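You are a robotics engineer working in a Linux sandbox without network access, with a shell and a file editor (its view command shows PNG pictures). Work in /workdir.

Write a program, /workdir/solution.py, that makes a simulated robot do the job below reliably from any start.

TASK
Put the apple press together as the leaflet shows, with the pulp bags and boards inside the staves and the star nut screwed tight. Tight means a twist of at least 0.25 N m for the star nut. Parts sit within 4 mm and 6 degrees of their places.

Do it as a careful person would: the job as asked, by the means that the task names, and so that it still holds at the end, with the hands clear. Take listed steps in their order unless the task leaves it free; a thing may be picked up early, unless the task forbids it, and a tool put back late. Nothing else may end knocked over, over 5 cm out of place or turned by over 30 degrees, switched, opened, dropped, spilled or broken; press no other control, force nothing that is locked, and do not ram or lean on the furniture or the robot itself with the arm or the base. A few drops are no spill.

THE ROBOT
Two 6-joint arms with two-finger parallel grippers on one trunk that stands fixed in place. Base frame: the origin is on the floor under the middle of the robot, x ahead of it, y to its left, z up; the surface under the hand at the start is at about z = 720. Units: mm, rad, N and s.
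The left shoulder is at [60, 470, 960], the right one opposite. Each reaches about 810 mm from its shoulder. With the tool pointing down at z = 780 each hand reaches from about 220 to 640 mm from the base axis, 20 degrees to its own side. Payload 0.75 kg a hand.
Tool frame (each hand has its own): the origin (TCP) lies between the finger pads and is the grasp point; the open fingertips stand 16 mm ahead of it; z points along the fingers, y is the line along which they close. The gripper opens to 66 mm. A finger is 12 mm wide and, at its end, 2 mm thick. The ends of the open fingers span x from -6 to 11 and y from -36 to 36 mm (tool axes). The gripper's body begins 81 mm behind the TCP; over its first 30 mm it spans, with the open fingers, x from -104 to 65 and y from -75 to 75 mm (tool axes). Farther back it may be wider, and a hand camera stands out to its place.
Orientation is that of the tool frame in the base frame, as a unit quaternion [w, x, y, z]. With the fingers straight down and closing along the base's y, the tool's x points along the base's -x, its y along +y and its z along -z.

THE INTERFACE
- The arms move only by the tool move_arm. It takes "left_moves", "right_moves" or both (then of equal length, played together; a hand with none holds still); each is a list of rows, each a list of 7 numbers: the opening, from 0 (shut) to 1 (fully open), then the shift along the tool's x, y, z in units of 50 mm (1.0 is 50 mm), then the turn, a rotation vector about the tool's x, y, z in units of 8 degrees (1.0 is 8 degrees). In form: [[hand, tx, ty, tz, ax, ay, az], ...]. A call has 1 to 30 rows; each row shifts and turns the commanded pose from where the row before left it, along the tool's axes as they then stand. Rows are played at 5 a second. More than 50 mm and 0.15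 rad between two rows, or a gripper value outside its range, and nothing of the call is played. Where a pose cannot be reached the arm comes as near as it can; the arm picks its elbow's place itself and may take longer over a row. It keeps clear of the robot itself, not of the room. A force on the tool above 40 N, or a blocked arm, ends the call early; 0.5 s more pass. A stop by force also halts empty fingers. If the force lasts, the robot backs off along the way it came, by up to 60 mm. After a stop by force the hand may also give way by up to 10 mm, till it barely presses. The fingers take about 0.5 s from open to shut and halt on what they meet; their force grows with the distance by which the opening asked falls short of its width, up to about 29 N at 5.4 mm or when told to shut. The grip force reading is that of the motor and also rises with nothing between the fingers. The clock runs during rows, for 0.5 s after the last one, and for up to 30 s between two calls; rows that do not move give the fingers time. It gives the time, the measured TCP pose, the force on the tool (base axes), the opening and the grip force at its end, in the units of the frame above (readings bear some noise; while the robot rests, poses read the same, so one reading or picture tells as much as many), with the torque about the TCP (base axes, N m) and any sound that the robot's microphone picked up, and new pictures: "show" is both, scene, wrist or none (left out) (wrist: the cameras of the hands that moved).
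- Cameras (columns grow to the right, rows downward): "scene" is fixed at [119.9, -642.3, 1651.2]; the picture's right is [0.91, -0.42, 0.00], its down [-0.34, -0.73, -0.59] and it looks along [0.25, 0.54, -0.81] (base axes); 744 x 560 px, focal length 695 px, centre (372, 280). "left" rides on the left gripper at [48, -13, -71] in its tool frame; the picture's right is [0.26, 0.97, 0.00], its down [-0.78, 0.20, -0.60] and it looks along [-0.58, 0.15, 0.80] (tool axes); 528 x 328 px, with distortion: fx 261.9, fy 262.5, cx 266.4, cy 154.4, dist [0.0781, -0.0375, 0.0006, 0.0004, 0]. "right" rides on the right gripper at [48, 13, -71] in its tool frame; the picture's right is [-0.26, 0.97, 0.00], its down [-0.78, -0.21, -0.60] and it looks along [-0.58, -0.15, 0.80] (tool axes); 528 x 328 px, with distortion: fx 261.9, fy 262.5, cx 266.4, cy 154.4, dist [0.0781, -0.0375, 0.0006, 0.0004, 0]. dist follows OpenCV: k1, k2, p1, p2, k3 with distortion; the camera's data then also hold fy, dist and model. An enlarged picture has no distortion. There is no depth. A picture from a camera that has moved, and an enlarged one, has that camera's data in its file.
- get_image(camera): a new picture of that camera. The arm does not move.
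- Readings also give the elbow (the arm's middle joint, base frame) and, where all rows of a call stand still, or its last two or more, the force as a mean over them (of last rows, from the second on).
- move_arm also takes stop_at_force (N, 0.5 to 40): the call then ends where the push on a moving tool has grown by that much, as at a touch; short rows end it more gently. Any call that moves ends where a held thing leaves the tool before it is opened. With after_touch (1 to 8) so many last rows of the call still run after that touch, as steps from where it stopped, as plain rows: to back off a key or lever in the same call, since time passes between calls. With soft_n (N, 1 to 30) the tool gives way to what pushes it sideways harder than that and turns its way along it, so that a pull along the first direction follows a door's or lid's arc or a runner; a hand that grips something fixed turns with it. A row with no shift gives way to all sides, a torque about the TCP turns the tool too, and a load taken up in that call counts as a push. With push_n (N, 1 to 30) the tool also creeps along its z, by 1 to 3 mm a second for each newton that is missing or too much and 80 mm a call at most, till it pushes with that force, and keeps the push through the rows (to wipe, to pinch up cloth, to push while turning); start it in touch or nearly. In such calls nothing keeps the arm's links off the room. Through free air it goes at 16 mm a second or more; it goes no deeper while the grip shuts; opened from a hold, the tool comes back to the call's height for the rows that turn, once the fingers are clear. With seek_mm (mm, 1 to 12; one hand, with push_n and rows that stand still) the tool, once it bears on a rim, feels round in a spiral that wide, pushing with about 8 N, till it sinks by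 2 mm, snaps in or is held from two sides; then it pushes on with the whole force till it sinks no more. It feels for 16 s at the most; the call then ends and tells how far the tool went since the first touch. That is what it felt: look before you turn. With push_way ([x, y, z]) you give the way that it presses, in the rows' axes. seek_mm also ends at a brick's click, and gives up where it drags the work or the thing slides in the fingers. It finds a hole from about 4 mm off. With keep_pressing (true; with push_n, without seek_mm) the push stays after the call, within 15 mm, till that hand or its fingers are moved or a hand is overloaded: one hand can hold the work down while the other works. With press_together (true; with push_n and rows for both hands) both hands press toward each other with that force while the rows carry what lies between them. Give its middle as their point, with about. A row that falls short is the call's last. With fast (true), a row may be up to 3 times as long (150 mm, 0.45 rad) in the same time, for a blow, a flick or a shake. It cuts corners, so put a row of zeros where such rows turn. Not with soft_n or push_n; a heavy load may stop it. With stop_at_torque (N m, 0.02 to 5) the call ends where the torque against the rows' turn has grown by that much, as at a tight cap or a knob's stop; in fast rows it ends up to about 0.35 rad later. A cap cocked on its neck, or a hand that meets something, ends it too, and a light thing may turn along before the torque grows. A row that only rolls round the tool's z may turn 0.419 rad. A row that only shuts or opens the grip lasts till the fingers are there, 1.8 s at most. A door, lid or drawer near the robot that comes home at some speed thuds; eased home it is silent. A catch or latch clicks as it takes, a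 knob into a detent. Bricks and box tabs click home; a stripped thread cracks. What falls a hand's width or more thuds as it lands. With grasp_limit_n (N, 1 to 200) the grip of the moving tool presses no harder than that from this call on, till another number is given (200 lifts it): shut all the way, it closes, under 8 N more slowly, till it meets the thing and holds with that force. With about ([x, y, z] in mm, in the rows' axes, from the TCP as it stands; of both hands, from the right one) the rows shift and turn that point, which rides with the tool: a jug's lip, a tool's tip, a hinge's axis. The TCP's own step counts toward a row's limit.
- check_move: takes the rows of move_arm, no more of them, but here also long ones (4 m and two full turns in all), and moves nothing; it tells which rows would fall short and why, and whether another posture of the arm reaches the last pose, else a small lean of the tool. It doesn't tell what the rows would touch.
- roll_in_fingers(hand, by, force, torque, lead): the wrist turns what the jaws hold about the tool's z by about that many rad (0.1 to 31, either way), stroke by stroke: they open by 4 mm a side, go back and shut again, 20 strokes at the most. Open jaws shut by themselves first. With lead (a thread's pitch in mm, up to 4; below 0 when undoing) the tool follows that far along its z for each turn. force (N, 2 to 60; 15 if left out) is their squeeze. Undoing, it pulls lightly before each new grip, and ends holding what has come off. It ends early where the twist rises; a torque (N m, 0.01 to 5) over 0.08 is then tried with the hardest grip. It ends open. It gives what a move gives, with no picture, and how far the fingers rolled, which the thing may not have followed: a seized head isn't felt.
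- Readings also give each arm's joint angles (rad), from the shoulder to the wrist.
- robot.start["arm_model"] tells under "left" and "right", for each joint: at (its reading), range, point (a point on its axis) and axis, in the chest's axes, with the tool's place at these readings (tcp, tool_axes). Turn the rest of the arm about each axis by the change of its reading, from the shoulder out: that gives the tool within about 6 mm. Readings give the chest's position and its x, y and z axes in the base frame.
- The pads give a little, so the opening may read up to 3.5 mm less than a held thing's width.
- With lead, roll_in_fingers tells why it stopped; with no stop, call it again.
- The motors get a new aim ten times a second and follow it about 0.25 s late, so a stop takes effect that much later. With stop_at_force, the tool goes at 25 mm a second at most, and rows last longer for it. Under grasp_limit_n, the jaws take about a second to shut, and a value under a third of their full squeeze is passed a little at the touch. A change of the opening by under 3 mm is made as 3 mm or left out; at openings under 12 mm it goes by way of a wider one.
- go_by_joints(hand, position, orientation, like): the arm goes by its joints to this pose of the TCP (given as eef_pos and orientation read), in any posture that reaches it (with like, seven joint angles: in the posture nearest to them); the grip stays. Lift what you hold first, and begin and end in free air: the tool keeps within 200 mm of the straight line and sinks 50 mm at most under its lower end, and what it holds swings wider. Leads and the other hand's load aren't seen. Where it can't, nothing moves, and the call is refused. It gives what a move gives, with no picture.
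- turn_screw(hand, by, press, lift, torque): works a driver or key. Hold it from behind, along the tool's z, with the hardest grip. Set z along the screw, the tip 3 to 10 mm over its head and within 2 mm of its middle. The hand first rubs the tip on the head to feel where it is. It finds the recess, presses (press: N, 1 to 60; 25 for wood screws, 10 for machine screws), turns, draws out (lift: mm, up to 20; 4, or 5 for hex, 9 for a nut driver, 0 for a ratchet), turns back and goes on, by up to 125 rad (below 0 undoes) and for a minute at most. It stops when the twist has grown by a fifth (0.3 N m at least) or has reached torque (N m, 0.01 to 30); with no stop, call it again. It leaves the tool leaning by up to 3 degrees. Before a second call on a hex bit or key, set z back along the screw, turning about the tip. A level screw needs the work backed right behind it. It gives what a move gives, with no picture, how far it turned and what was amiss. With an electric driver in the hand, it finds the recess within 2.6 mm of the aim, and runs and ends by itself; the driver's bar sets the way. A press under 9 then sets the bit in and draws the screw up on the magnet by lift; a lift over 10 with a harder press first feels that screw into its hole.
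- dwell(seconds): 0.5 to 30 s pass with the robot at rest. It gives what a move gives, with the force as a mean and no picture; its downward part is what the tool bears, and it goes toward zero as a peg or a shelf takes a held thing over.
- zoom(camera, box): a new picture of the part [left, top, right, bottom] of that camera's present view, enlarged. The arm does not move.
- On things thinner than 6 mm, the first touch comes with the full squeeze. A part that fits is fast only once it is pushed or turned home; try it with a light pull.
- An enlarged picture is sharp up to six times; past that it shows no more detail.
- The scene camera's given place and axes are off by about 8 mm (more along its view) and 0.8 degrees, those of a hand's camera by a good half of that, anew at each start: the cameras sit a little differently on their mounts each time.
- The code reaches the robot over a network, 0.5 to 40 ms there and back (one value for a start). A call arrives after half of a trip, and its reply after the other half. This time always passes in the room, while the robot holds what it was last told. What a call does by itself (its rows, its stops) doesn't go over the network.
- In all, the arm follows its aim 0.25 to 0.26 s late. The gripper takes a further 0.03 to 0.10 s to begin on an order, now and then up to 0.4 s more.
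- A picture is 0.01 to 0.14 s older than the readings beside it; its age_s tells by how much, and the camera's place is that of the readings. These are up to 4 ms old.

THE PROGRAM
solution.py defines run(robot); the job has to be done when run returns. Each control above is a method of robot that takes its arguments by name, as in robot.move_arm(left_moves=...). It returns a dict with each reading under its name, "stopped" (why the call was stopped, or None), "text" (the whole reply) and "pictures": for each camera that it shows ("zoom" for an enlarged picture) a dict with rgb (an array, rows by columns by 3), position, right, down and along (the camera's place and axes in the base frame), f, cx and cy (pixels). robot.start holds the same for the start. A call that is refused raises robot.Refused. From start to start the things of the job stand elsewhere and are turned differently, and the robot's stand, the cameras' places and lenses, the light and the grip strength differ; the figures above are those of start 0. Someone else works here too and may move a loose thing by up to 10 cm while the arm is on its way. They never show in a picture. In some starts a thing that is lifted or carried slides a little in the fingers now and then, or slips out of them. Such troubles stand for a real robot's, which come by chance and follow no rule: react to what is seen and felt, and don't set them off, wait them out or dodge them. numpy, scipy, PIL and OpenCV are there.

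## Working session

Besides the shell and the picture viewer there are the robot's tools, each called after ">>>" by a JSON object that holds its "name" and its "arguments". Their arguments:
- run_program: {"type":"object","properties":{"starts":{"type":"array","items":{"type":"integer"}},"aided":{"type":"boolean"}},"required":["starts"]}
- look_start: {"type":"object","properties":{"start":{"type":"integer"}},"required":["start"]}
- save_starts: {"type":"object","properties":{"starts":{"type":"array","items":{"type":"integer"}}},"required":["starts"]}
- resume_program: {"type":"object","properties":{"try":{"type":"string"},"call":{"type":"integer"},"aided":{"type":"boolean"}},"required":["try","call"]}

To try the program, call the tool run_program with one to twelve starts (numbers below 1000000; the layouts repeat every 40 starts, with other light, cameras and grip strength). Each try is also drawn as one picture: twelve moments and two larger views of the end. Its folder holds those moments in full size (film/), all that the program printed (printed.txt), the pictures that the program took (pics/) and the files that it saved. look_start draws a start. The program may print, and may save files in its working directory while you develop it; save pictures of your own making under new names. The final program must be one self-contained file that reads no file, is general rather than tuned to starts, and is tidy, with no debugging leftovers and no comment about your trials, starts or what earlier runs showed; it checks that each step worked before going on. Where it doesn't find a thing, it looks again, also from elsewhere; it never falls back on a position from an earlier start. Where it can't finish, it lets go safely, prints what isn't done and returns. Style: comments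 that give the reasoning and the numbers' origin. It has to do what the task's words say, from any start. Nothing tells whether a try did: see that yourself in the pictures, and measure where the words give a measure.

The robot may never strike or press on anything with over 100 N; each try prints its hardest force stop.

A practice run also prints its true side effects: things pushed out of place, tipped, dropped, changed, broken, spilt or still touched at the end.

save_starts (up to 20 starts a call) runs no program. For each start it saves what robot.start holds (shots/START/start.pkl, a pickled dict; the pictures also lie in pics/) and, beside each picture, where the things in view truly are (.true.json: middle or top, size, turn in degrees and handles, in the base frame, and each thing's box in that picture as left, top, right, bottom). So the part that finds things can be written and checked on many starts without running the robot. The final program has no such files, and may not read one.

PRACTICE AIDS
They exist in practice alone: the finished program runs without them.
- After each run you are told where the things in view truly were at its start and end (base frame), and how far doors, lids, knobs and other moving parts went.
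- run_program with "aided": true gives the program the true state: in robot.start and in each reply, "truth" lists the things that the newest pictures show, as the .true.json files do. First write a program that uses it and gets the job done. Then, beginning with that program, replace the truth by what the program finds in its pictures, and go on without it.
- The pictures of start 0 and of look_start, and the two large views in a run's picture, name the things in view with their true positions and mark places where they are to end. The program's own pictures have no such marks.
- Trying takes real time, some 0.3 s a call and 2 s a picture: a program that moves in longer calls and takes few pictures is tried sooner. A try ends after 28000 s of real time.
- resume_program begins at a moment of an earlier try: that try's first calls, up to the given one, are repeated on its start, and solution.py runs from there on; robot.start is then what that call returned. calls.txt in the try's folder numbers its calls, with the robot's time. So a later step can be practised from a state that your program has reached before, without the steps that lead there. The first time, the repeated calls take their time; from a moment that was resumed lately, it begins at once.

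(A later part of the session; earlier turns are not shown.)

View /tmp/v.png

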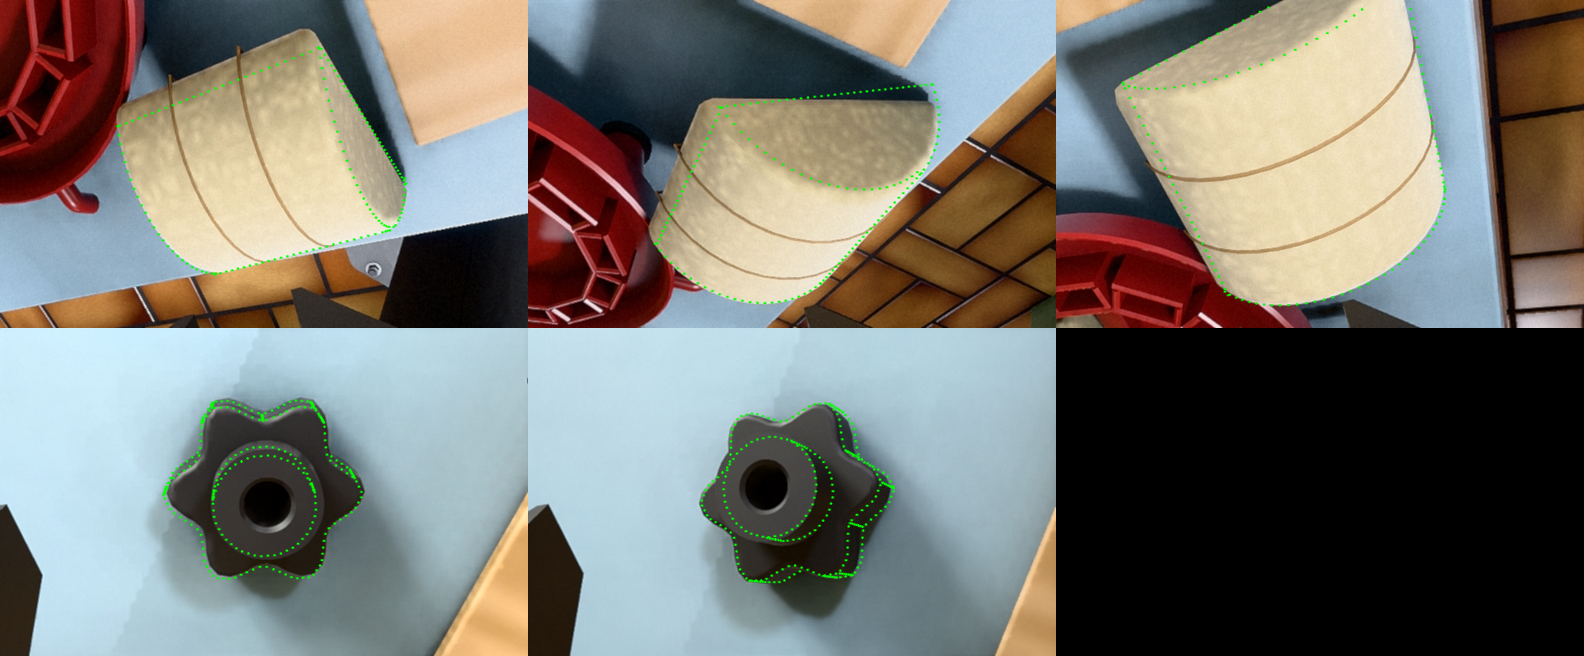

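```bash
cd /workdir; wc -l src/*.py; cat src/p65_search.py src/p72_survey.py
```

```text
   114 src/p10_geometry.py
   165 src/p15_bodies.py
    73 src/p20_kinematics.py
   127 src/p30_shapes.py
   132 src/p40_belief.py
   314 src/p45_pictures.py
   241 src/p50_arm.py
   177 src/p60_cell.py
   105 src/p65_search.py
   208 src/p70_grasps.py
   499 src/p72_survey.py
   204 src/p74_plans.py
   291 src/p75_hands.py
   252 src/p80_shoves.py
   286 src/p90_job.py
  3188 total


# --------------------------------------------------------------- searching

def unhidden(picture, points, bodies=()):
    """Which points (base axes) a picture shows, not behind the robot or these bodies."""
    view = inv(picture.T)
    seen = apply(view, points)
    shown = picture.shows(seen)
    shown[shown] = ~hidden(seen[shown], [(b, view @ T) for b, T in picture.robot_solids + list(bodies)])
    return shown


def sketch(picture, mesh, T):
    """A few points of a mesh's edges as a picture would show them, relative to the mesh's middle."""
    C = inv(picture.T) @ T
    index, outer = mesh.edges_from(inv(C)[:3, 3])
    points, outward = apply(C, mesh.points[index]), mesh.outward[index] @ C[:3, :3].T
    uv = picture.pixels(points)
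    along = picture.pixels(points + 0.1 * mesh.tangents[index] @ C[:3, :3].T) - uv
    weights = np.cumsum(np.linalg.norm(along, axis=1) * mesh.lengths[index] * np.where(outer, 1.0, 0.5))
    count = int(30 + mesh.radius / 2)
    some = np.searchsorted(weights, (np.arange(count) + 0.5) / count * weights[-1])
    middle = picture.pixels(apply(C, mesh.middle))
    return (uv[some] - middle, direction_bins(along[some, ::-1] * [-1, 1]),
            picture.pixels(points[some] - 3 * outward[some]) - middle,
            picture.pixels((points + 5 * outward)[some[outer[some]]]) - middle)


def lattice(step, *bounds):
    """Points so far apart in a box given as x from, to, y from, to, and z from, to or just one level."""
    levels = np.arange(*bounds[4:], step) if len(bounds) > 5 else bounds[4]
    return np.stack(np.meshgrid(np.arange(*bounds[:2], step), np.arange(*bounds[2:4], step), levels), -1).reshape(-1, 3)


def shares(picture, values, places, mm):
    """The mean of a picture's map of values over a square of about so many mm round each place in view."""
    seen = apply(inv(picture.T), places)
    shown = picture.shows(seen)
    px = int(mm * picture.f / seen[shown, 2].mean()) + 1 if shown.any() else 1
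    return shown * cv2.blur(values, (px, px))[picture.whole(picture.pixels(seen))] * GRAIN


def unexplained(picture, colour, bodies):
    """A picture's map of a colour, without what the robot and these bodies cover."""
    uv = np.moveaxis(np.mgrid[2:picture.size[1]:4, 2:picture.size[0]:4][::-1], 0, -1)
    far = np.dstack([(uv - picture.centre) / picture.f, np.ones(uv.shape[:2])]).reshape(-1, 3) * 2000
    free = ~hidden(far, [(body, inv(picture.T) @ T) for body, T in picture.robot_solids + bodies])
    free = cv2.erode(free.reshape(uv.shape[:2]).astype(np.uint8), None)
    return picture.colour_map(colour) * cv2.resize(free, picture.size.tolist(), interpolation=cv2.INTER_NEAREST)


def search(kind, pictures, places, ways, step, bodies=()):
    """Poses of a thing, best first, with its middle at one of these places (`step` mm apart) and turned one of these ways.

    Wherever the pictures show its colour, its edges are laid over them at every turn.
    """
    mesh, found = kind.mesh, []
    ways = [pose(R=way[:3, :3]) @ shift(*-mesh.middle) for way in ways]
    coloured = np.array([shares(p, p.colour_map(kind.colour), places, 1.6 * mesh.radius) > 0.16 for p in pictures])
    places, coloured = places[coloured.any(0)], coloured[:, coloured.any(0)]
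    shown = np.array([unhidden(p, places, bodies) for p in pictures])
    worth = np.flatnonzero((coloured & shown).sum(0) > 0.6 * shown.sum(0))
    # Within a tile the thing looks the same but for a shift.
    tiles = np.unique((places[worth] - places[worth].min(0, initial=1e4)) // 80, axis=0, return_inverse=True)[1].ravel()
    for tile in np.unique(tiles):
        here = worth[tiles == tile]
        merit, views, centre = np.zeros((len(ways), len(here))), np.full(len(here), 0.6), pose(places[here].mean(0))
        px_per_mm = [p.f / apart(p.T, centre)[0] for p in pictures]
        for v in np.argsort(-shown[:, here].mean(1) * np.minimum(px_per_mm, 1.2))[:5]:
            p, seen = pictures[v], shown[v, here]
            if seen.any():
                blur = min((2, 4, 7), key=lambda b: abs(b - 0.75 * step * px_per_mm[v]))
                at = np.round(p.pixels(apply(inv(p.T), places[here])) * 1.5 / blur) * seen[:, None] * blur / 1.5
                at, back = np.unique(at[:, None].astype(np.float32), axis=0, return_inverse=True)
                views += seen
                for k, way in enumerate(ways):
                    uv, bins, within, without = sketch(p, mesh, centre @ way)
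                    merit[k] += seen * (p.edges_at(at + uv, bins, blur).mean(1)
                                        + 0.4 * p.colour_at(at + within, kind.colour).mean(1)
                                        - 0.15 * p.colour_at(at + without, kind.colour).mean(1))[back.ravel()]
        merit /= views
        best = {(merit[:, i].argmax(), i) for i in np.argsort(-merit.max(0))[:6]}
        best |= {(k, merit[k].argmax()) for k in np.argsort(-merit.max(1))[:100]}
        found += [(merit[k, i], pose(places[here[i]]) @ ways[k]) for k, i in best]
    return [T for _, T in sorted(found, key=lambda f: -f[0])]


def sift(kind, poses, count, degrees=180):
    """The first few poses that differ from each other in their place, or by more than so many degrees."""
    kept, middle = [], shift(*kind.mesh.middle)
    for T in poses:
        if len(kept) < count and all((apart(T @ middle, K @ middle) > np.array([0.3 * kind.mesh.radius, degrees])).any()
                                     for K in kept):
            kept.append(T)
    return kept


def search_level(kind, pictures, region, level, count, rest=0, bodies=()):
    """The likeliest poses of a thing in one of its rests, at about this level in (x from, to, y from, to)."""
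    (rest, period), step = kind.rests[rest], max(4.0, kind.mesh.radius / 25)
    ways = [turn(Z, angle) @ rest for angle in np.linspace(-period, period, math.ceil(
        period * kind.mesh.radius / (1.9 * step)), endpoint=False) / 2]
    places = lattice(step, *region, level + apply(rest, kind.mesh.middle)[2])
    return sift(kind, search(kind, pictures, places, ways, step, bodies), count)


# ------------------------------------------------------------------ survey

WORK_AREA = np.array([170, 780, -680, 600])     # x from, to, y from, to: the table as far as an arm reaches
TILE = 10.0             # the table is mapped in squares of this size
TILES = np.array([[(x, y, TABLE) for y in np.arange(*WORK_AREA[2:], TILE)] for x in np.arange(*WORK_AREA[:2], TILE)])
# Round the rim and on the spindle's top; a camera that has these in view sees the whole pan.
PAN_POINTS = np.r_[ring(circle(92, 16), 46), [[0, 0, SPINDLE_TOP]]]
SPOUT_POINTS = np.array([[0, -99, 30], [0, -104, 28], [0, -109, 24]])
PAN_DOUBT = spread((25, 25, 0.3), (0.03, 0.03, 5))      # it stands flat on the table
LIKE_ENOUGH = 0.33      # close up, parts come to a likeness of 0.45 to 0.8, and grain and shadows to under 0.25
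SURE = 1.06             # in two views at once, likeness and share of edges add up to over 1.1 for parts, else under 1
UNSURE = 0.8            # will do when nothing better turns up anywhere


def around(point, *reach):
    """The part of the work area within so many mm of a point: one number, or one for each of its four bounds."""
    bounds = point[[0, 0, 1, 1]] + np.multiply(reach, [-1, 1, -1, 1])
    return np.clip(bounds, WORK_AREA[[0, 0, 2, 2]], WORK_AREA[[1, 1, 3, 3]])


def samples(thing, T=None):
    """Some points all over a thing's surface, a little outside it; of the pan, those that parts do not cover."""
    if thing.kind is PAN:
        return apply(thing.T, PAN_POINTS)
    mesh = thing.kind.mesh
    some = slice(None, None, len(mesh.points) // 40 + 1)
    return apply(thing.T if T is None else T, mesh.points[some] + 0.5 * mesh.outward[some])


def novelty(vectors, ways):
    """How far (0 to 2) the directions of these vectors are from all of those ways."""
    vectors = vectors / np.linalg.norm(vectors, axis=-1, keepdims=True)
    return np.min([np.linalg.norm(vectors - way, axis=-1) for way in ways], 0)


class Survey(Cell):
    """Finding the pan, calibrating on it, and finding everything else."""

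    def __init__(self, robot):
        super().__init__(robot)
        self.pan = None
        self.sighted = {}                           # each camera's pose when it was last corrected by the pan
        self.bare = np.zeros(TILES.shape[:2])       # above 0 where the table was seen with nothing on it
        self.probe = Thing(self.belief, PAN, np.eye(4), spread(1, 1))      # stands in for candidates

    def nearest_arm(self, point):
        return min(self.arms, key=lambda arm: np.linalg.norm(point - shoulder(arm.sign)))

    def weigh(self, kind, T, doubt, pictures):
        """Fit a candidate: its likeness and its pose."""
        self.probe.kind = kind
        self.probe.put(T, doubt)
        fit = Fit(self.probe, pictures, self.bodies())
        return fit.likeness, fit.T

    # The pan is the landmark for everything else.

    def find_pan(self):
        for arm in sorted(self.arms, key=lambda a: abs(a.tool[1, 3])):
            self.go(arm, HOME)
        for x, y in ((430, -30), (430, -30), (400, -220), (400, 160), (560, -30)):
            arm = self.arms[y < 0] if abs(y) > 100 else self.arms[self.random.integers(2)]
            q = self.viewpoint(arm, np.array([[x, y, TABLE + 40]]), (380, 430), (62, 88))
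            if q is not None:
                self.go(arm, q)
                pictures = [self.picture(arm.camera)]
                weighed = [self.weigh(PAN, T, spread((6, 6, 0.3), (0.03, 0.03, 8)), pictures)
                           for T in search_level(PAN, pictures, WORK_AREA, TABLE, 5)]
                value, T = max(weighed, key=lambda w: w[0], default=(0, None))
                if value > LIKE_ENOUGH:
                    self.pan = self.add(PAN, shift(*T[:2, 3], TABLE) @ turn(Z, heading(T)), PAN_DOUBT)
                    return
        raise Stuck("the pan was not found")

    def calibrate(self):
        """Show the pan to each hand's camera from all sorts of postures."""
        views = []
        for arm in sorted(self.arms, key=lambda a: -effort(a.q, HOME)):
            been = [arm.q]

            def sameness(_, q):
                distance = np.min([np.linalg.norm((q - b) * [2, 2, 2, 1, 1.5, 0.7], axis=1) for b in been], 0)
                return -2.5 * np.minimum(distance, 1.8)

            for elevation in ((65, 88), (50, 70), (30, 50), (55, 80), (30, 50), (40, 60)):
                points = samples(self.pan)
                q = self.viewpoint(arm, points, (240, 380), elevation, sameness, 0.75)
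                if q is not None:
                    self.go(arm, q)
                    been.append(q)
                    views.append((self.picture(arm.camera, points, 35), [a.reading for a in self.arms]))
                    self.sight_pan(views[-1][0])
            self.go(arm, HOME)
        # The first fits began degrees off, where errors do not add up linearly.  So all are done again.
        now = [a.reading for a in self.arms]
        for owner in self.arms + [a.camera for a in self.arms]:
            self.belief.restart(owner.block, np.diag(owner.doubt ** 2))
        self.pan.put(self.pan.T, PAN_DOUBT)
        good = []
        for picture, readings in views + [(None, now)]:
            for arm, reading in zip(self.arms, readings):
                arm.arrive(reading)
            if picture and self.sight_pan(picture):
                good.append(picture.freeze())
        if any(sum(p.camera is a.camera for p in good) < 3 for a in self.arms):
            raise Stuck("the arms could not be calibrated on the pan")
        self.find_spout(good)
        self.sight_pan(self.picture(self.scene, samples(self.pan), 45))

    def sight_pan(self, picture):
        """Correct a camera and its arm by the pan.  Returns whether the picture shows enough of it."""
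        fit = self.fit(self.pan, [picture])
        good = fit.amount > 40 and fit.likeness > 0.3 and fit.surprise < 9
        if good:
            fit.accept()
            self.sighted[picture.camera] = picture.T
        return good

    def find_spout(self, pictures):
        """Turn the pan's frame by whole pockets till its -y is where something red sticks out from the rim."""
        ways = [self.pan.T @ turn(Z, rad(30 * k)) for k in range(12)]
        red = []
        for T in ways:
            points = apply(T, SPOUT_POINTS)
            red.append(np.mean([0] + [v for p in pictures
                                      for v in p.colour_of(points, "red")[self.outside_pan(p, points)]]))
        order = np.argsort(red)
        if red[order[-1]] < red[order[-2]] + 0.15:
            raise Stuck("the pan's spout was not made out")
        self.pan.relabel(turn(Z, rad(30 * order[-1])))

    def outside_pan(self, picture, points):
        """Which points a picture shows against something else than the pan."""
        eye = picture.T[:3, 3]
        beyond = points + (points - eye) * ((points[:, 2] - TABLE - 10) / (eye[2] - points[:, 2]))[:, None]
        return unhidden(picture, beyond, self.bodies())

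    # The loose things.

    def cover(self, region, times):
        """Wide pictures, frozen, that show each place in a region so many times."""
        places = lattice(45.0, *region, TABLE + 25)
        places[np.linalg.norm((places - self.pan.middle)[:, :2], axis=1) < 95, 2] = TABLE + SPINDLE_TOP
        lacking, pictures, eyes = np.full(len(places), float(times)), [], [np.zeros(3)]
        near = np.linalg.norm(places[:, None] - places, axis=2) < 130

        def sameness(T, _):
            return -np.minimum(np.min([np.linalg.norm(T[:, :3, 3] - e, axis=1) for e in eyes], 0), 150) / 100

        for arm in sorted(self.arms, key=lambda a: -effort(a.q, HOME)):
            mine = np.array([self.nearest_arm(p) is arm for p in places])
            for _ in range(3 * times):
                worst = np.argmax(near @ (lacking * mine))
                if near[worst] @ (lacking * mine) < 5:
                    break
                some = near[worst] & (lacking > 0)
                q = self.viewpoint(arm, places[some], (300, 420), (48, 85), sameness, 0.7)
                if q is None:
                    lacking[some] *= 0.4
                    continue
                self.look_from(arm, q)
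                pictures.append(self.picture(arm.camera))
                self.sight_pan(pictures[-1])
                eyes.append(pictures[-1].freeze().T[:3, 3])
                seen = unhidden(pictures[-1], places, self.bodies()) & (np.linalg.norm(places - eyes[-1], axis=1) < 540)
                lacking = np.maximum(lacking - seen, 0)
< truncated lines 291-364 >
...ng is target or (novelty(way, ways[thing]) > 0.4 and np.linalg.norm(way) < 400 and
                                       self.in_sight(camera.T, camera, samples(thing), bodies) > 0.9):
                    picture = self.picture(camera, samples(thing), 22)
                    fit = self.fit(thing, [picture])
                    if thing.kind is HOOP and fit.likeness > LIKE_ENOUGH:
                        self.find_lugs(thing, fit)
                        fit = self.fit(thing, [picture])
                    note(thing, unit(way), picture if fit.likeness > LIKE_ENOUGH else None)
        return false

    def examine(self, thing, T, least=SURE):
        """Look from three directions for a thing that lies anyhow near the pose T.  Returns whether it is there."""
        kind, ways, pictures = thing.kind, [-Z], []
        thing.put(T, spread(4, 4))
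        self.things.append(thing)
        ball = thing.middle + kind.mesh.radius * np.r_[np.eye(3), -np.eye(3)]
        while len(pictures) < 3 and (camera := self.close_up(thing, ways)):
            pictures.append(self.picture(camera, ball, 16).freeze())
            ways.append(unit(camera.T[:3, 3] - thing.middle))
            if shares(pictures[0], pictures[0].colour_map(kind.colour), thing.middle[None], 2 * kind.mesh.radius) < 0.05:
                break
        if len(pictures) < 2 or self.identify(thing, pictures) < least:
            self.things.remove(thing)
        return thing in self.things

    def identify(self, thing, pictures):
        """Fit a thing to close pictures, trying it in every attitude near where it is.  Returns the fit's merit."""
        kind, weighed = thing.kind, []
        everything = self.obstacles(None, but=[thing])
        floor = Placed([(TABLE_TOP, np.eye(4))] + [t.solids()[0] for t in self.things if t.kind in (MAT, TRAY)])
        poses = search(kind, [p.reduced(thing.middle) for p in pictures], thing.middle + lattice(5.0, *(-25, 26) * 3),
                       GRASPS[kind].attitudes, 5.0, self.bodies(but=[thing]))
        for T in sift(kind, [thing.T] + poses, 14, 25):
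            thing.put(T, spread(3, 6))
            fit = self.fit(thing, pictures)
            # Upside down, the nut shows much the same outline, but it would then hover or be sunk in the table.
            solids = Placed(thing.solids(fit.T))
            absurd = max(solids.gap(everything, 30), -solids.gap(floor, 0), 4) - 4
            weighed.append((fit.likeness + fit.score - absurd / 25 - (not self.vacant(kind, fit.T, thing)), fit.T))
        merit, T = max(weighed, key=lambda w: w[0])
        thing.put(T, spread(2, 2))
        if kind is HOOP:
            self.find_lugs(thing, self.fit(thing, pictures))
        self.ground(thing, pictures)
        return merit

    def ground(self, thing, pictures):
        """Fit a thing to these pictures: flat on what is under it, unless some other pose fits clearly better.

        Left free, an outline can slip onto a shadow or an inner edge, which makes it some millimetres too low.
        Returns the fit's likeness plus the share of its edges that were found.
        """
        free = self.fit(thing, pictures)
        merit = free.likeness + free.score
        thing.put(free.T, spread(1.5, 1.5))
        T, (x, y, z) = thing.T, thing.middle
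        rest = max((rest @ S for rest, _ in thing.kind.rests for S in GRASPS[thing.kind].symmetries),
                   key=lambda rest: T[2, :3] @ rest[2, :3])
        level = BOARD_TOP if self.on_board(thing.middle[None]) else TABLE
        height = level + apply(rest, thing.kind.mesh.middle)[2]
        R = rot(np.cross(T[:3, :3] @ rest[2, :3], Z)) @ T[:3, :3]
        flat = pose((x, y, height), R) @ shift(*-thing.kind.mesh.middle)
        corners = apply(flat, thing.kind.mesh.corners)
        # What sticks into a board when laid flat on the table is in truth propped on that board's edge.
        propped = level == TABLE and self.on_board(corners[corners[:, 2] < BOARD_TOP - 2], 3).any()
        if T[2, :3] @ rest[2, :3] > math.cos(rad(15)) and abs(z - height) < 14 and not propped:
            thing.put(flat, spread((4, 4, 0.3), (0.3, 0.3, 3)))
            fit = self.fit(thing, pictures)
            if fit.likeness > free.likeness - 0.08:
                thing.put(fit.T, spread((1.2, 1.2, 0.4), (0.4, 0.4, 1)))
                return max(merit, fit.likeness + fit.score)
            thing.put(T, spread(1.5, 1.5))
        return merit

    def on_board(self, points, inset=0):
        """Which of these points lie over one of the work boards, by at least so many mm."""
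        over = np.zeros(len(points), bool)
        for board in self.all_of(MAT) + self.all_of(TRAY):
            corners, at = board.kind.solids[0].corners[:, :2], apply(inv(board.T), points)[:, :2]
            over |= ((at > corners.min(0) + inset) & (at < corners.max(0) - inset)).all(1)
        return over

    def find_lugs(self, hoop, fit):
        """The band fits equally well at any turn and outweighs the lugs, so they are sought by themselves."""
        lugs, turns = Mesh(*LUGS), np.radians(np.arange(-90, 90, 2.0))
        support = np.zeros(len(turns))
        for picture, d in zip(fit.pictures, fit.delta.reshape(-1, 7)):
            for k, angle in enumerate(turns):
                o = Outline(picture, lugs, moved(fit.start, d) @ turn(Z, angle), picture.robot_solids)
                edges = picture.edges_at(o.uv, direction_bins(o.normals), 2)
                red = picture.colour_at(o.within, "red")
                support[k] += o.weights @ (edges + 0.3 * red) / (o.weights.sum() + 10)
        best = turns[np.argmax(support + 0.02 * (turns == 0))]
        if abs(best) > rad(3):
            hoop.relabel(turn(Z, best))
            hoop.loosen(spread(0, (0, 0, 2)))

    def hunt(self, things, pictures):
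        """Find these things upright in frozen pictures, and make sure of each.  Returns those that were not found."""
        counts = Counter(t.kind for t in things)
        places = {kind: [T for value, T in self.candidates(kind, pictures, WORK_AREA, 2 + 3 * n) if value > 0.15]
                  for kind, n in counts.items()}
        missing = list(things)
        for _ in range(6):
            tried = []
            for thing in missing:
                places[thing.kind] = [T for T in places[thing.kind] if self.vacant(thing.kind, T)]
                if places[thing.kind]:
                    thing.put(places[thing.kind].pop(0), spread(4, 4))
                    self.things.append(thing)
                    tried.append(thing)
            if not tried:
                break
            false = self.confirm(tried)
            self.things = [t for t in self.things if t not in false]
            missing = [t for t in missing if t not in self.things]
        return missing

    def track_down(self, thing, pictures, region, least=SURE):
        """Find a thing in frozen pictures, however it lies, and make sure of it.  Returns whether it was found."""
        kind, tried = thing.kind, []
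        resting = sorted((c for rest in range(len(kind.rests)) for c in self.candidates(kind, pictures, region, 4, rest=rest)
                          if self.vacant(kind, c[1])), key=lambda c: -c[0])
        likely, doubtful = ([T for value, T in resting if low < value <= high] for low, high in ((0.35, 1), (0.15, 0.35)))
        for T in likely[:2] + self.blobs(kind, pictures, region, 3) + likely[2:] + doubtful:
            middle = apply(T, kind.mesh.middle)
            if len(tried) < 7 and all(math.dist(middle, other) > 20 for other in tried):
                tried.append(middle)
                if self.examine(thing, T, least):
                    return True
        return False

    def find_leaflet(self):
        """It stands behind the pan, higher than anything else."""
        x, y = self.pan.T[:2, 3]
        pictures, weighed = [], [(0, None)]
        for arm in self.arms * 3:
            q = self.viewpoint(arm, np.array([[x + 250, y, TABLE + 110]]), (430, 600), (25, 55),
                               lambda T, _: -3 * T[:, 0, 2])
            if q is not None:
                self.go(arm, q)
                pictures.append(self.picture(arm.camera).freeze())
                self.go(arm, HOME)
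            if len(pictures) > 1:
                for T in search_level(LEAFLET, pictures, (x + 150, x + 480, y - 300, y + 300), TABLE, 4):
                    for _ in range(3):      # it is so large that the search tells its place to some centimetres only
                        value, T = self.weigh(LEAFLET, T, spread((15, 15, 0.5), (0.1, 0.1, 3)), pictures)
                    weighed.append((value, T))
            value, T = max(weighed, key=lambda w: w[0])
            if value > 0.55 - 0.05 * len(pictures):
                self.add(LEAFLET, T, spread(2, 1))
                self.unexplored = UNEXPLORED[:1]
                return
        raise Stuck("the leaflet was not found")

    def best_views(self, pictures, kind, T):
        return sorted(pictures, key=lambda p: -unhidden(p, apply(T, kind.mesh.points[::7])).sum())[:4]

    def find_rack(self, pictures):
        """The staves and the work board that they stand on."""
        def wooden(T):
            points = apply(T, ring(rectangle(100, 200) + [170, 0], 0))
            return np.mean([0] + [v for p in pictures for v in p.colour_of(points, "beech")[unhidden(p, points)]])

        value, T = max(self.candidates(RACK, pictures, WORK_AREA, 4, BOARD_TOP), key=lambda c: c[0], default=(0, None))
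        if value > 0.25:
            # Shifted by one socket it would fit nearly as well, so those places are weighed too.
            near = self.best_views(pictures, RACK, T)
            T = max((self.weigh(RACK, T @ shift(x, y), spread((2, 2, 0.5), (0.1, 0.1, 1)), near)
                     for x, y in ((0, 0), (0, 44), (0, -44), (62, 0), (-62, 0))), key=lambda w: w[0])[1]
            # Its board goes on for 250 mm on one side of the staves.
            T = max((T, T @ turn(Z, math.pi)), key=wooden)
            self.add(TRAY, T, spread(1, 0.5))
            for socket in SOCKETS:
                self.add(STAVE, T @ socket, spread((1.5, 1.5, 1), (1, 1, 2)))

    def square_patch(self):
        """How well (2 at best) and where the table's map shows a gap like the other work board, beyond the pan."""
        y, rack = self.pan.T[1, 3], self.all_of(TRAY)[0].T[1, 3]
        grid, found = np.moveaxis(np.mgrid[-24:25, -24:25] * TILE, 0, -1), []
        for angle in np.radians(np.arange(-44, 46, 2.0)):
            outside = np.abs(grid @ rot(Z * angle)[:2, :2]).max(2) - 135
            within, around = outside < -3, (outside > 3) & (outside < 35)
            pattern = around / around.sum() - within / within.sum()
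            match = cv2.filter2D(np.sign(self.bare), -1, pattern, borderType=cv2.BORDER_CONSTANT)
            match *= (TILES[..., 1] - y) * (y - rack) > 0
            found.append((match.max(), pose(TILES.reshape(-1, 3)[match.argmax()]) @ turn(Z, angle)))
        return max(found, key=lambda f: f[0])

    def find_mat(self, pictures):
        """Its edges are easily mixed up with its grain, so they only refine what the map shows."""
        value, T = self.square_patch()
        if value > 1.1:
            near = self.best_views(pictures, MAT, T)
            self.add(MAT, self.weigh(MAT, T, spread((5, 5, 0.3), (0.1, 0.1, 1.5)), near)[1], spread(2, 1))

    def map_table(self, pictures):
        """Its edges differ from start to start, and there are cloths and other things on it."""
        places = TILES.reshape(-1, 3)
        for picture in pictures:
            votes = unhidden(picture, places, self.bodies()) * (picture.colour_of(places, "blue") - 0.5)
            self.bare += votes.reshape(self.bare.shape)

    def off_table(self, points):
        """How far (mm) points lie outside the table's outline.  The floor out there has the colour of oak."""
        known = [TILES[ndimage.binary_opening(self.bare > 0, iterations=2)]]
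        known += [apply(b.T, b.kind.solids[0].corners) for b in self.all_of(MAT) + self.all_of(TRAY) + [self.pan]]
        sides = ConvexHull(np.concatenate(known)[:, :2]).equations
        return (points[..., :2] @ sides[:, :2].T + sides[:, 2]).max(-1)

    def map_under(self, parts):
        """What these hid of the table is bare as well."""
        table = self.off_table(TILES) < 0
        for part in parts:
            self.bare[table & (np.linalg.norm((TILES - part.middle)[..., :2], axis=2) < part.kind.mesh.radius + 20)] = 1

    def uncluttered(self, points):
        """Which of these points lie over the bare table or a work board."""
        tiles = np.round((points - TILES[0, 0])[:, :2] / TILE).astype(int)
        bare = np.pad(self.bare, 1)[tuple(np.clip(tiles + 1, 0, np.array(self.bare.shape) + 1).T)] > 0
        return bare | self.on_board(points, -TILE)

    def level_under(self, kind, place, rest, overhang=0):
        """The height at which a thing would lie firmly there, on the bare table or a work board, or else None."""
        points = apply(rest, kind.mesh.points)
        shadow = np.mgrid[-1:1:7j, -1:1:7j].reshape(2, -1).T * (np.abs(points).max(0)[:2] + 6)
        shadow, feet = apply(place, ring(shadow, 0)), apply(place, points[points[:, 2] < 1])
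        if not self.uncluttered(shadow + overhang * (place[:3, 3] - shadow)).all():
            return None
        if not self.on_board(shadow).any():
            return TABLE
        # It may stick out over a board's edge, as long as it is borne well past its middle in every direction.
        spans = (feet - feet.mean(0))[:, :2] @ circle(1, 12).T
        borne = spans[self.on_board(feet, 4)].max(0, initial=0) > 0.4 * spans.max(0)
        return BOARD_TOP if borne.all() else None

    def survey(self):
        self.find_pan()
        self.calibrate()
        self.find_leaflet()
        missing = parts = [Thing(self.belief, kind, np.eye(4), spread(1, 1))
                           for kind in (HOOP, BAG, BAG, BLOCK, NUT, WASHER, BOARD, BOARD)]
        # The parts are laid out within an arm's length of the pan; failing that, the whole table is searched.
        for region, least in ((around(self.pan.middle, 220, 200, 480, 440), SURE), (WORK_AREA, SURE), (WORK_AREA, UNSURE)):
            pictures = self.cover(region, 3)
            if not self.all_of(TRAY):
                self.find_rack(pictures)
            self.map_table(pictures)
            if self.all_of(TRAY) and not self.all_of(MAT):
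                self.find_mat(pictures)
            if self.all_of(MAT):
                missing = [t for t in self.hunt(missing, pictures) if not self.track_down(t, pictures, region, least)]
            if not missing:
                self.map_under(parts)
                self.unexplored = []
                return
        lost = [t.kind.name for t in missing] + [k.name for k in (TRAY, MAT) if not self.all_of(k)]
        raise Stuck("not found: " + ", ".join(lost))
```

```bash
cd /workdir; cat /tmp/a.py; cat dev/rp.py; cat dev/harness.py dev/h_job.py dev/t_job.py
```

```text
exec(open('/workdir/dev/rp.py').read())
R=Replay('069',21); c=R.c
pictures=[R.pic(k,n).freeze() for k,n in zip(R.rest[:2],('left','right'))]
x,y=c.pan.T[:2,3]; out=[]
for T in search_level(LEAFLET, pictures, (x + 150, x + 480, y - 300, y + 300), TABLE, 4):
    T0=T
    for _ in range(3): value, T = c.weigh(LEAFLET, T, spread((15, 15, 0.5), (0.1, 0.1, 3)), pictures)
    out.append((round(value,2),T0[:2,3].round(),T[:2,3].round()))
print(*out)
ims=[]
_f=Cell.fit
def f(s,th,ps):
    r=_f(s,th,ps)
    if V: print('   %.2f %.2f'%(r.likeness,r.score),apply(r.T,th.kind.mesh.middle),'up',r.T[2,:3],'from',th.T[2,:3])
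    return r
Cell.fit=f
for n,kind,at,ks in ((30,BAG,(345,-28,745),(345,347,351)),(37,NUT,None,(865,868))):
    V=0; R=Replay('070',n); c=R.c; c.unexplored=[]; ps=[R.pic(k,'right',width=20 if n==30 else 57).freeze() for k in ks]
    if at is None:
        p=ps[0]; d=p.T[:3,:3]@np.r_[(p.size/2-p.centre)/p.f,1]; at=p.T[:3,3]+d*(734-p.T[2,3])/d[2]
    th=c.add(kind,pose(at-kind.mesh.middle),spread(4,4)); t=time.time(); V=1
    print(n,c.identify(th,ps),th.middle,th.T[:3,:3],time.time()-t)
    ims+=[draw(p,[(kind.mesh,th.T)]) for p in ps]
    if n==30: np.save('/tmp/bag30.npy',th.T)
show(ims,3)
# offline replay of a run's saved pictures: Replay(run,n).pic(k) gives the calibrated Picture of file number k
exec(open('/workdir/dev/d.py').read())
import os
class Replay:
    def __init__(s,run,n,first=0):
        s.dir=f'/workdir/runs/{run}_start{n}/pics'; r=R0(); r.start=pickle.load(open(f'/workdir/shots/{n}/start.pkl','rb')); s.c=c=Job(r)
        s.mounts=[a.camera.mount.copy() for a in c.arms]; s.scene=c.scene.mount[:3,3].copy()
        s.ks=sorted(int(f.split('_')[0]) for f in os.listdir(s.dir) if f.endswith('zoom.png')); s.last=1
        for a in c.arms: a.arrive(HOME.copy())
        p=s.pic(s.ks[0]); w=[c.weigh(PAN,T,spread((6,6,.3),(.03,.03,8)),[p]) for T in search_level(PAN,[p],WORK_AREA,TABLE,5)]; T=max(w,key=lambda w:w[0])[1]
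        c.pan=c.add(PAN,shift(*T[:2,3],TABLE)@turn(Z,heading(T)),PAN_DOUBT); views=[]
        views=[]
        for k in s.ks[1:]:
            if np.linalg.norm(s.pose(k)[:3,3]-s.scene)<5: break
            views.append(k)
        ys=np.array([s.pose(v)[1,3]+300*(s.options(s.pose(v))[1][0]-1*s.options(s.pose(v))[0][0]) for v in views])
        names=dict(zip(views,(['left']*6+['right']*6)[::1 if ys[:6].mean()>ys[6:].mean() else -1]))
        for v in views: c.sight_pan(s.pic(v,names[v]))
        for o in c.arms+[a.camera for a in c.arms]: c.belief.restart(o.block,np.diag(o.doubt**2))
        c.pan.put(c.pan.T,PAN_DOUBT); good=[]
        for v in views:
            p=s.pic(v,names[v])
            if c.sight_pan(p): good.append(p.freeze())
        c.find_spout(good); c.sight_pan(s.pic(k)); s.rest=[x for x in s.ks if x>k]
    def options(s,T):
        out=[]
        for a,m in zip(s.c.arms,s.mounts):
            q=inverse(a.sign,T@inv(m)); out.append((not(apart(forward(a.sign,q),T@inv(m))[0]<1 and reachable(q,-.05)),0,a,q))
        return out
    def pose(s,k): return camera_pose(json.load(open(f'{s.dir}/{k:03d}_zoom.json')))
    def pic(s,k,name=None,home=True,width=66):
        c=s.c; J=json.load(open(f'{s.dir}/{k:03d}_zoom.json')); J['rgb']=np.array(Image.open(f'{s.dir}/{k:03d}_zoom.png').convert('RGB')); T=camera_pose(J)
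        if np.linalg.norm(T[:3,3]-s.scene)<5: cam=c.scene
        else:
            opts=s.options(T); aim=T[:3,3]+T[:3,2]*min((T[2,3]-750)/max(-T[2,2],.2),400)
            _,_,a,q=min(opts,key=lambda o:(o[2].name!=name if name else 0,o[0],o[2] is not c.nearest_arm(aim))); a.arrive(np.round(q/COUNT)*COUNT); a.width=width; cam=a.camera
            if home: c.other(a).arrive(HOME.copy())
        return Picture(cam,J,c.robot_solids())
    def wide(s,k,width=66,name=None):
        p=s.pic(k,name,width=width); s.c.sight_pan(p); return p.freeze()
# ---- dev harness: call counter, log, overlays, checkpoints
import pickle,time,traceback,os,io,sys
np.set_printoptions(precision=2,suppress=True,linewidth=220)
class Counted:
    def __init__(s,r): s.r=r; s.n=0; s.start=r.start; s.Refused=r.Refused; s.truth=r.start.get('truth'); s.last=r.start
    def __getattr__(s,k):
        f=getattr(s.r,k)
        def g(**kw):
            s.n+=1; r=f(**kw); s.last=r
            if r.get('truth'): s.truth=r['truth']
            if r.get('stopped'): log('STOP',k,r['stopped'])
            return r
        return g
ROB=None; T0=time.time()
def log(*a):
    with open('log.txt','a') as f: print('%4d %5.0f'%(ROB.n if ROB else 0,(ROB.last.get('t') or 0) if ROB else 0),*['%.2f'%x if isinstance(x,float) else x for x in a],file=f)
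def _statics():
    d={k:v for k,v in globals().items() if isinstance(v,(type,Kind,Mesh))}
    for k,v in list(d.items()):
        if isinstance(v,Kind): d[k+'.mesh']=v.mesh
    for k in('UNEXPLORED','FINGERS','PALM','LIMBS'):
        for i,v in enumerate(globals()[k]): d[f'{k}{i}']=v
    for i,v in enumerate([s for st in STEPS for s in st]): d[f'SEAT{i}']=v
    d['robot']=ROB; return d
def checkpoint(obj,tag):
    ids={id(v):k for k,v in _statics().items()}
    class P(pickle.Pickler):
        def persistent_id(s,o): return ids.get(id(o))
    for a in obj.arms: a.reply={k:v for k,v in a.reply.items() if k!='pictures'}
    later,obj.later=getattr(obj,'later',{}),{}
    with open(f'ck_{ROB.n}.pkl','wb') as f: P(f).dump(obj)
    obj.later=later
    log('CHECKPOINT',tag)
def vec(arm,k): return np.array(arm.reply[arm.name+"_"+k])
def restore(path):
    d=_statics()
    class U(pickle.Unpickler):
        def persistent_load(s,k): return d[k]
    ROB.n=int(path.rsplit('_',1)[1][:-4]); return U(open(path,'rb')).load()
def overlay(p,items):
    im=p.rgb.copy()
    for o,col in items:
        for u in o.uv: cv2.circle(im,tuple(int(round(x*16)) for x in u),12,col,-1,cv2.LINE_AA,4)
    return im
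_fit=Cell.fit; FITS=[0]
def _logfit(self,thing,pictures):
    f=_fit(self,thing,pictures); FITS[0]+=1; os.makedirs('dbg',exist_ok=True); d=difference(f.T,thing.T)
    log('  fit',FITS[0],thing.kind.name,''.join(p.camera.name[0] for p in pictures),'like %.2f score %.2f col %.2f n %.0f surp %.1f'%(f.likeness,f.score,f.colour,f.amount,f.surprise),'moved',d[:3],np.degrees(d[3:]))
    for p,o in zip(pictures,f.outlines(f.delta)):
        cv2.imwrite('dbg/%04d_%03d_%s_%s.jpg'%(ROB.n,FITS[0],thing.kind.name.split()[0],p.camera.name[0]),overlay(p,[(o,(0,255,0))])[...,::-1])
    return f
Cell.fit=_logfit
def begin(robot):
    global ROB; ROB=Counted(robot); return ROB
def describe(c):
    for t in c.things:
        if t.kind is not STAVE: log(t.kind.name,centre(t),'z',t.T[2,3],'lean',lean(t.T),'yaw',math.degrees(heading(t.T)))
    for a in c.arms: log(a.name,'off',np.degrees(a.errors[:6]),'base',a.errors[24:],'cast',a.camera.cast)
def logged(cls,name,fmt):
    f=getattr(cls,name)
    def g(self,*a,**k):
        r=f(self,*a,**k); log(name,*fmt(self,r,*a,**k)); return r
    setattr(cls,name,g)
logged(Survey,'candidates',lambda s,r,kind,*a,**k:(kind.name,' | '.join('%.2f (%.0f,%.0f) l%.0f'%(v,*apply(T,kind.mesh.middle)[:2],lean(T)) for v,T in r[:5])))
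logged(Survey,'confirm',lambda s,r,things,*a:([t.kind.name for t in things],'false:',[t.kind.name for t in r]))
_cover=Survey.cover
def _savecover(self,*a):
    r=_cover(self,*a); os.makedirs('dbg',exist_ok=True); log('cover',len(r))
    for i,p in enumerate(r): cv2.imwrite('dbg/%04d_cover%02d.jpg'%(ROB.n,i),p.rgb[...,::-1])
    return r
Survey.cover=_savecover
def centre(t): return t.middle
# ---- dev: logging of the job's steps
def _seatname(s): return '%s%d'%(s.kind.name,round(math.degrees(heading(s.local))/30)%12) if s else 'station'
def rel(th,goal):
    d=difference(th.T,goal); R=goal[:3,:3]; return 'off',R.T@d[:3],np.degrees(R.T@d[3:])
logged(Planner,'order',lambda s,r,kind:[_seatname(x) for x in r])
logged(Planner,'plan',lambda s,r,seat,things,*a:(_seatname(seat),r.arm.name,('held' if r.source.thing.holder is r.arm else 'OFFERED') if r.source.thing.holder else centre(r.source.thing),'->',_seatname(r.target.seat),r.goal[:3,3],'cost',r.cost,'tilt %.0f'%(180-lean(r.grasp)),'w',float(r.width),'way',r.target.way[-1][:3,3] if r.target.way else 'MID-AIR'))
logged(Hands,'take',lambda s,r,t:(r,'width',float(t.arm.width),'of',float(t.width)))
logged(Hands,'arrive',lambda s,r,t:(r,*rel(t.arm.load,t.goal),'grasp off %.1f mm %.1f deg'%apart(inv(t.arm.load.local),t.grasp)))
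logged(Hands,'enter',lambda s,r,arm,goal,m:(r,*rel(arm.load,goal),'F',vec(arm,'wrist_force')))
logged(Hands,'deliver',lambda s,r,t,*a:(r,*rel(t.source.thing,t.goal)))
logged(Hands,'sink',lambda s,r,arm,goal,h:(h,*rel(arm.load,goal),'F',vec(arm,'wrist_force')))
_br=Hands.bring
def _logbr(s,arm,T,on,pt,*a):
    m=lambda:T[:3,:3].T@(apply(arm.tool,pt)-apply(T,pt)); b=m(); n=ROB.n; r=_br(s,arm,T,on,pt,*a); log('bring (tool axes)',b,'->',m(),ROB.n-n); return r
Hands.bring=_logbr
def truth_of(c,th):
    r=ROB.get_image(camera='scene'); tr=r.get('truth') or []; key=dict(bag='bag',board='board',stave='stave').get(th.kind.name,th.kind.name)
    T=[t for t in tr if key in t['name']]; pn=[t for t in tr if 'pan' in t['name']]
    if not T or not pn: return None
    P=shift(*pn[0]['centre'][:2],720)@turn(Z,rad(pn[0]['yaw']))@shift(0,11); near=apply(inv(c.pan.T),centre(th)); t=min(T,key=lambda t:np.linalg.norm(apply(inv(P),t['centre'])-near))
    d=apply(inv(P),t['centre'])-near
    return (d,t['yaw']-pn[0]['yaw'],t['tilt']) if np.linalg.norm(d)<25 else None
_fill=Job.fill
def _logfill(s,seat):
    _fill(s,seat); th=[t for t in s.things if t.seat is seat][0]
    log('FILLED',_seatname(seat),'misfit %.1f mm %.1f deg'%tuple(misfit(th,s.pan.T@seat.local)),*(['truth-belief',truth_of(s,th)] if ROB.truth else [])); checkpoint(s,_seatname(seat))
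Job.fill=_logfill
_fa=Job.find_again
def _logfa(s,th): log('LOST',th.kind.name,centre(th),'held' if th.holder else ''); _fa(s,th); log('FOUND',th.kind.name,centre(th),'lean',lean(th.T))
Job.find_again=_logfa
def adopt(c):
    "an old checkpoint becomes a Job"
    c.__class__=Job
    if c.bare.shape!=TILES.shape[:2]: c.bare=np.pad(c.bare,[(2,4),(0,0)]); c.map_under([t for t in c.things if t.kind in GRASPS and t.kind is not STAVE])
    for k,v in dict(later={},sighted={},tight=False,cameras=[c.scene]+[a.camera for a in c.arms]).items(): c.__dict__.setdefault(k,v)
    for t in c.things+[c.probe]: t.__dict__.setdefault('seat',None); t.__dict__.setdefault('carrier',t.__dict__.pop('holder',None))
    c.__dict__.setdefault('turned',0.); c.__dict__.setdefault('friction',[.15])
    for a in c.arms: a.both=c.arms; a.__dict__.setdefault('gripped',0.); a.__dict__.setdefault('command',forward(a.sign,a.aim))
    for a in c.arms: c.sighted.setdefault(a.camera,np.eye(4))
    return c
_lg=Hands.let_go
def _loglg(s,arm,o):
    if not arm.load: log('let go of nothing, width',float(arm.width))
    _lg(s,arm,o)
Hands.let_go=_loglg
def sounds(arm): return [l for l in arm.reply['text'].splitlines() if 'sound' in l.lower() or 'hear' in l.lower()]
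logged(Job,'follow_nut',lambda s,r,nut:(r,'yaw',math.degrees(heading(nut.T)),'lean',lean(nut.T),'pan',s.pan.T[:2,3],math.degrees(heading(s.pan.T))))
logged(Job,'screw',lambda s,r,nut:(r,))
_wi=Hands.wind
def _logwi(s,arm,T,n,a,*p,**k):
    try: _wi(s,arm,T,n,a,*p,**k)
    finally: log('wind %.0f got %.1f'%(math.degrees(a),math.degrees(heading(T@inv(arm.tool)))),'F',vec(arm,'wrist_force'),'T',vec(arm,'wrist_torque'),'w',float(arm.width),sounds(arm))
Hands.wind=_logwi
_cg=Counted.__getattr__
def _cget(s,k):
    f=_cg(s,k)
    def g(**kw):
        r=f(**kw); x=[l for l in r.get('text','').splitlines() if 'sound' in l.lower() or 'heard' in l.lower()]
        if x: log('SOUND',x)
        return r
    return g
Counted.__getattr__=_cget
_ro=Cell.route
def _logro(s,arm,q0,q1,*a):
    g=[Placed(arm.with_load(q)).gap(Placed(s.other(arm).with_load(s.other(arm).q)),40) for q in(q0,q1)]
    if min(g)<25: log('CLOSE to other arm',arm.name,np.array(g))
    return _ro(s,arm,q0,q1,*a)
Cell.route=_logro
_sv=Survey.survey
def _logsv(s): _sv(s); describe(s); checkpoint(s,"surveyed")
Survey.survey=_logsv
logged(Shoves,'make',lambda s,r,sh:(r,sh.arm.name,sh.thing.kind.name,'cost',sh.cost,'w',float(sh.opening),'end',apply(sh.end,sh.thing.kind.mesh.middle),'lean',lean(sh.end),'axis',sh.end[:3,2],'F',vec(sh.arm,'wrist_force')))
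def finish(c,work):
    for step in (work,c.withdraw):
        try: step()
        except Exception: log(traceback.format_exc()); print('FAILED',traceback.format_exc().splitlines()[-1])
    print('calls',ROB.n,'real',round(time.time()-T0),'cpu',round(time.process_time()),'undone:',c.undone())
def run(robot):
    c=Job(begin(robot)); finish(c,c.work)
```

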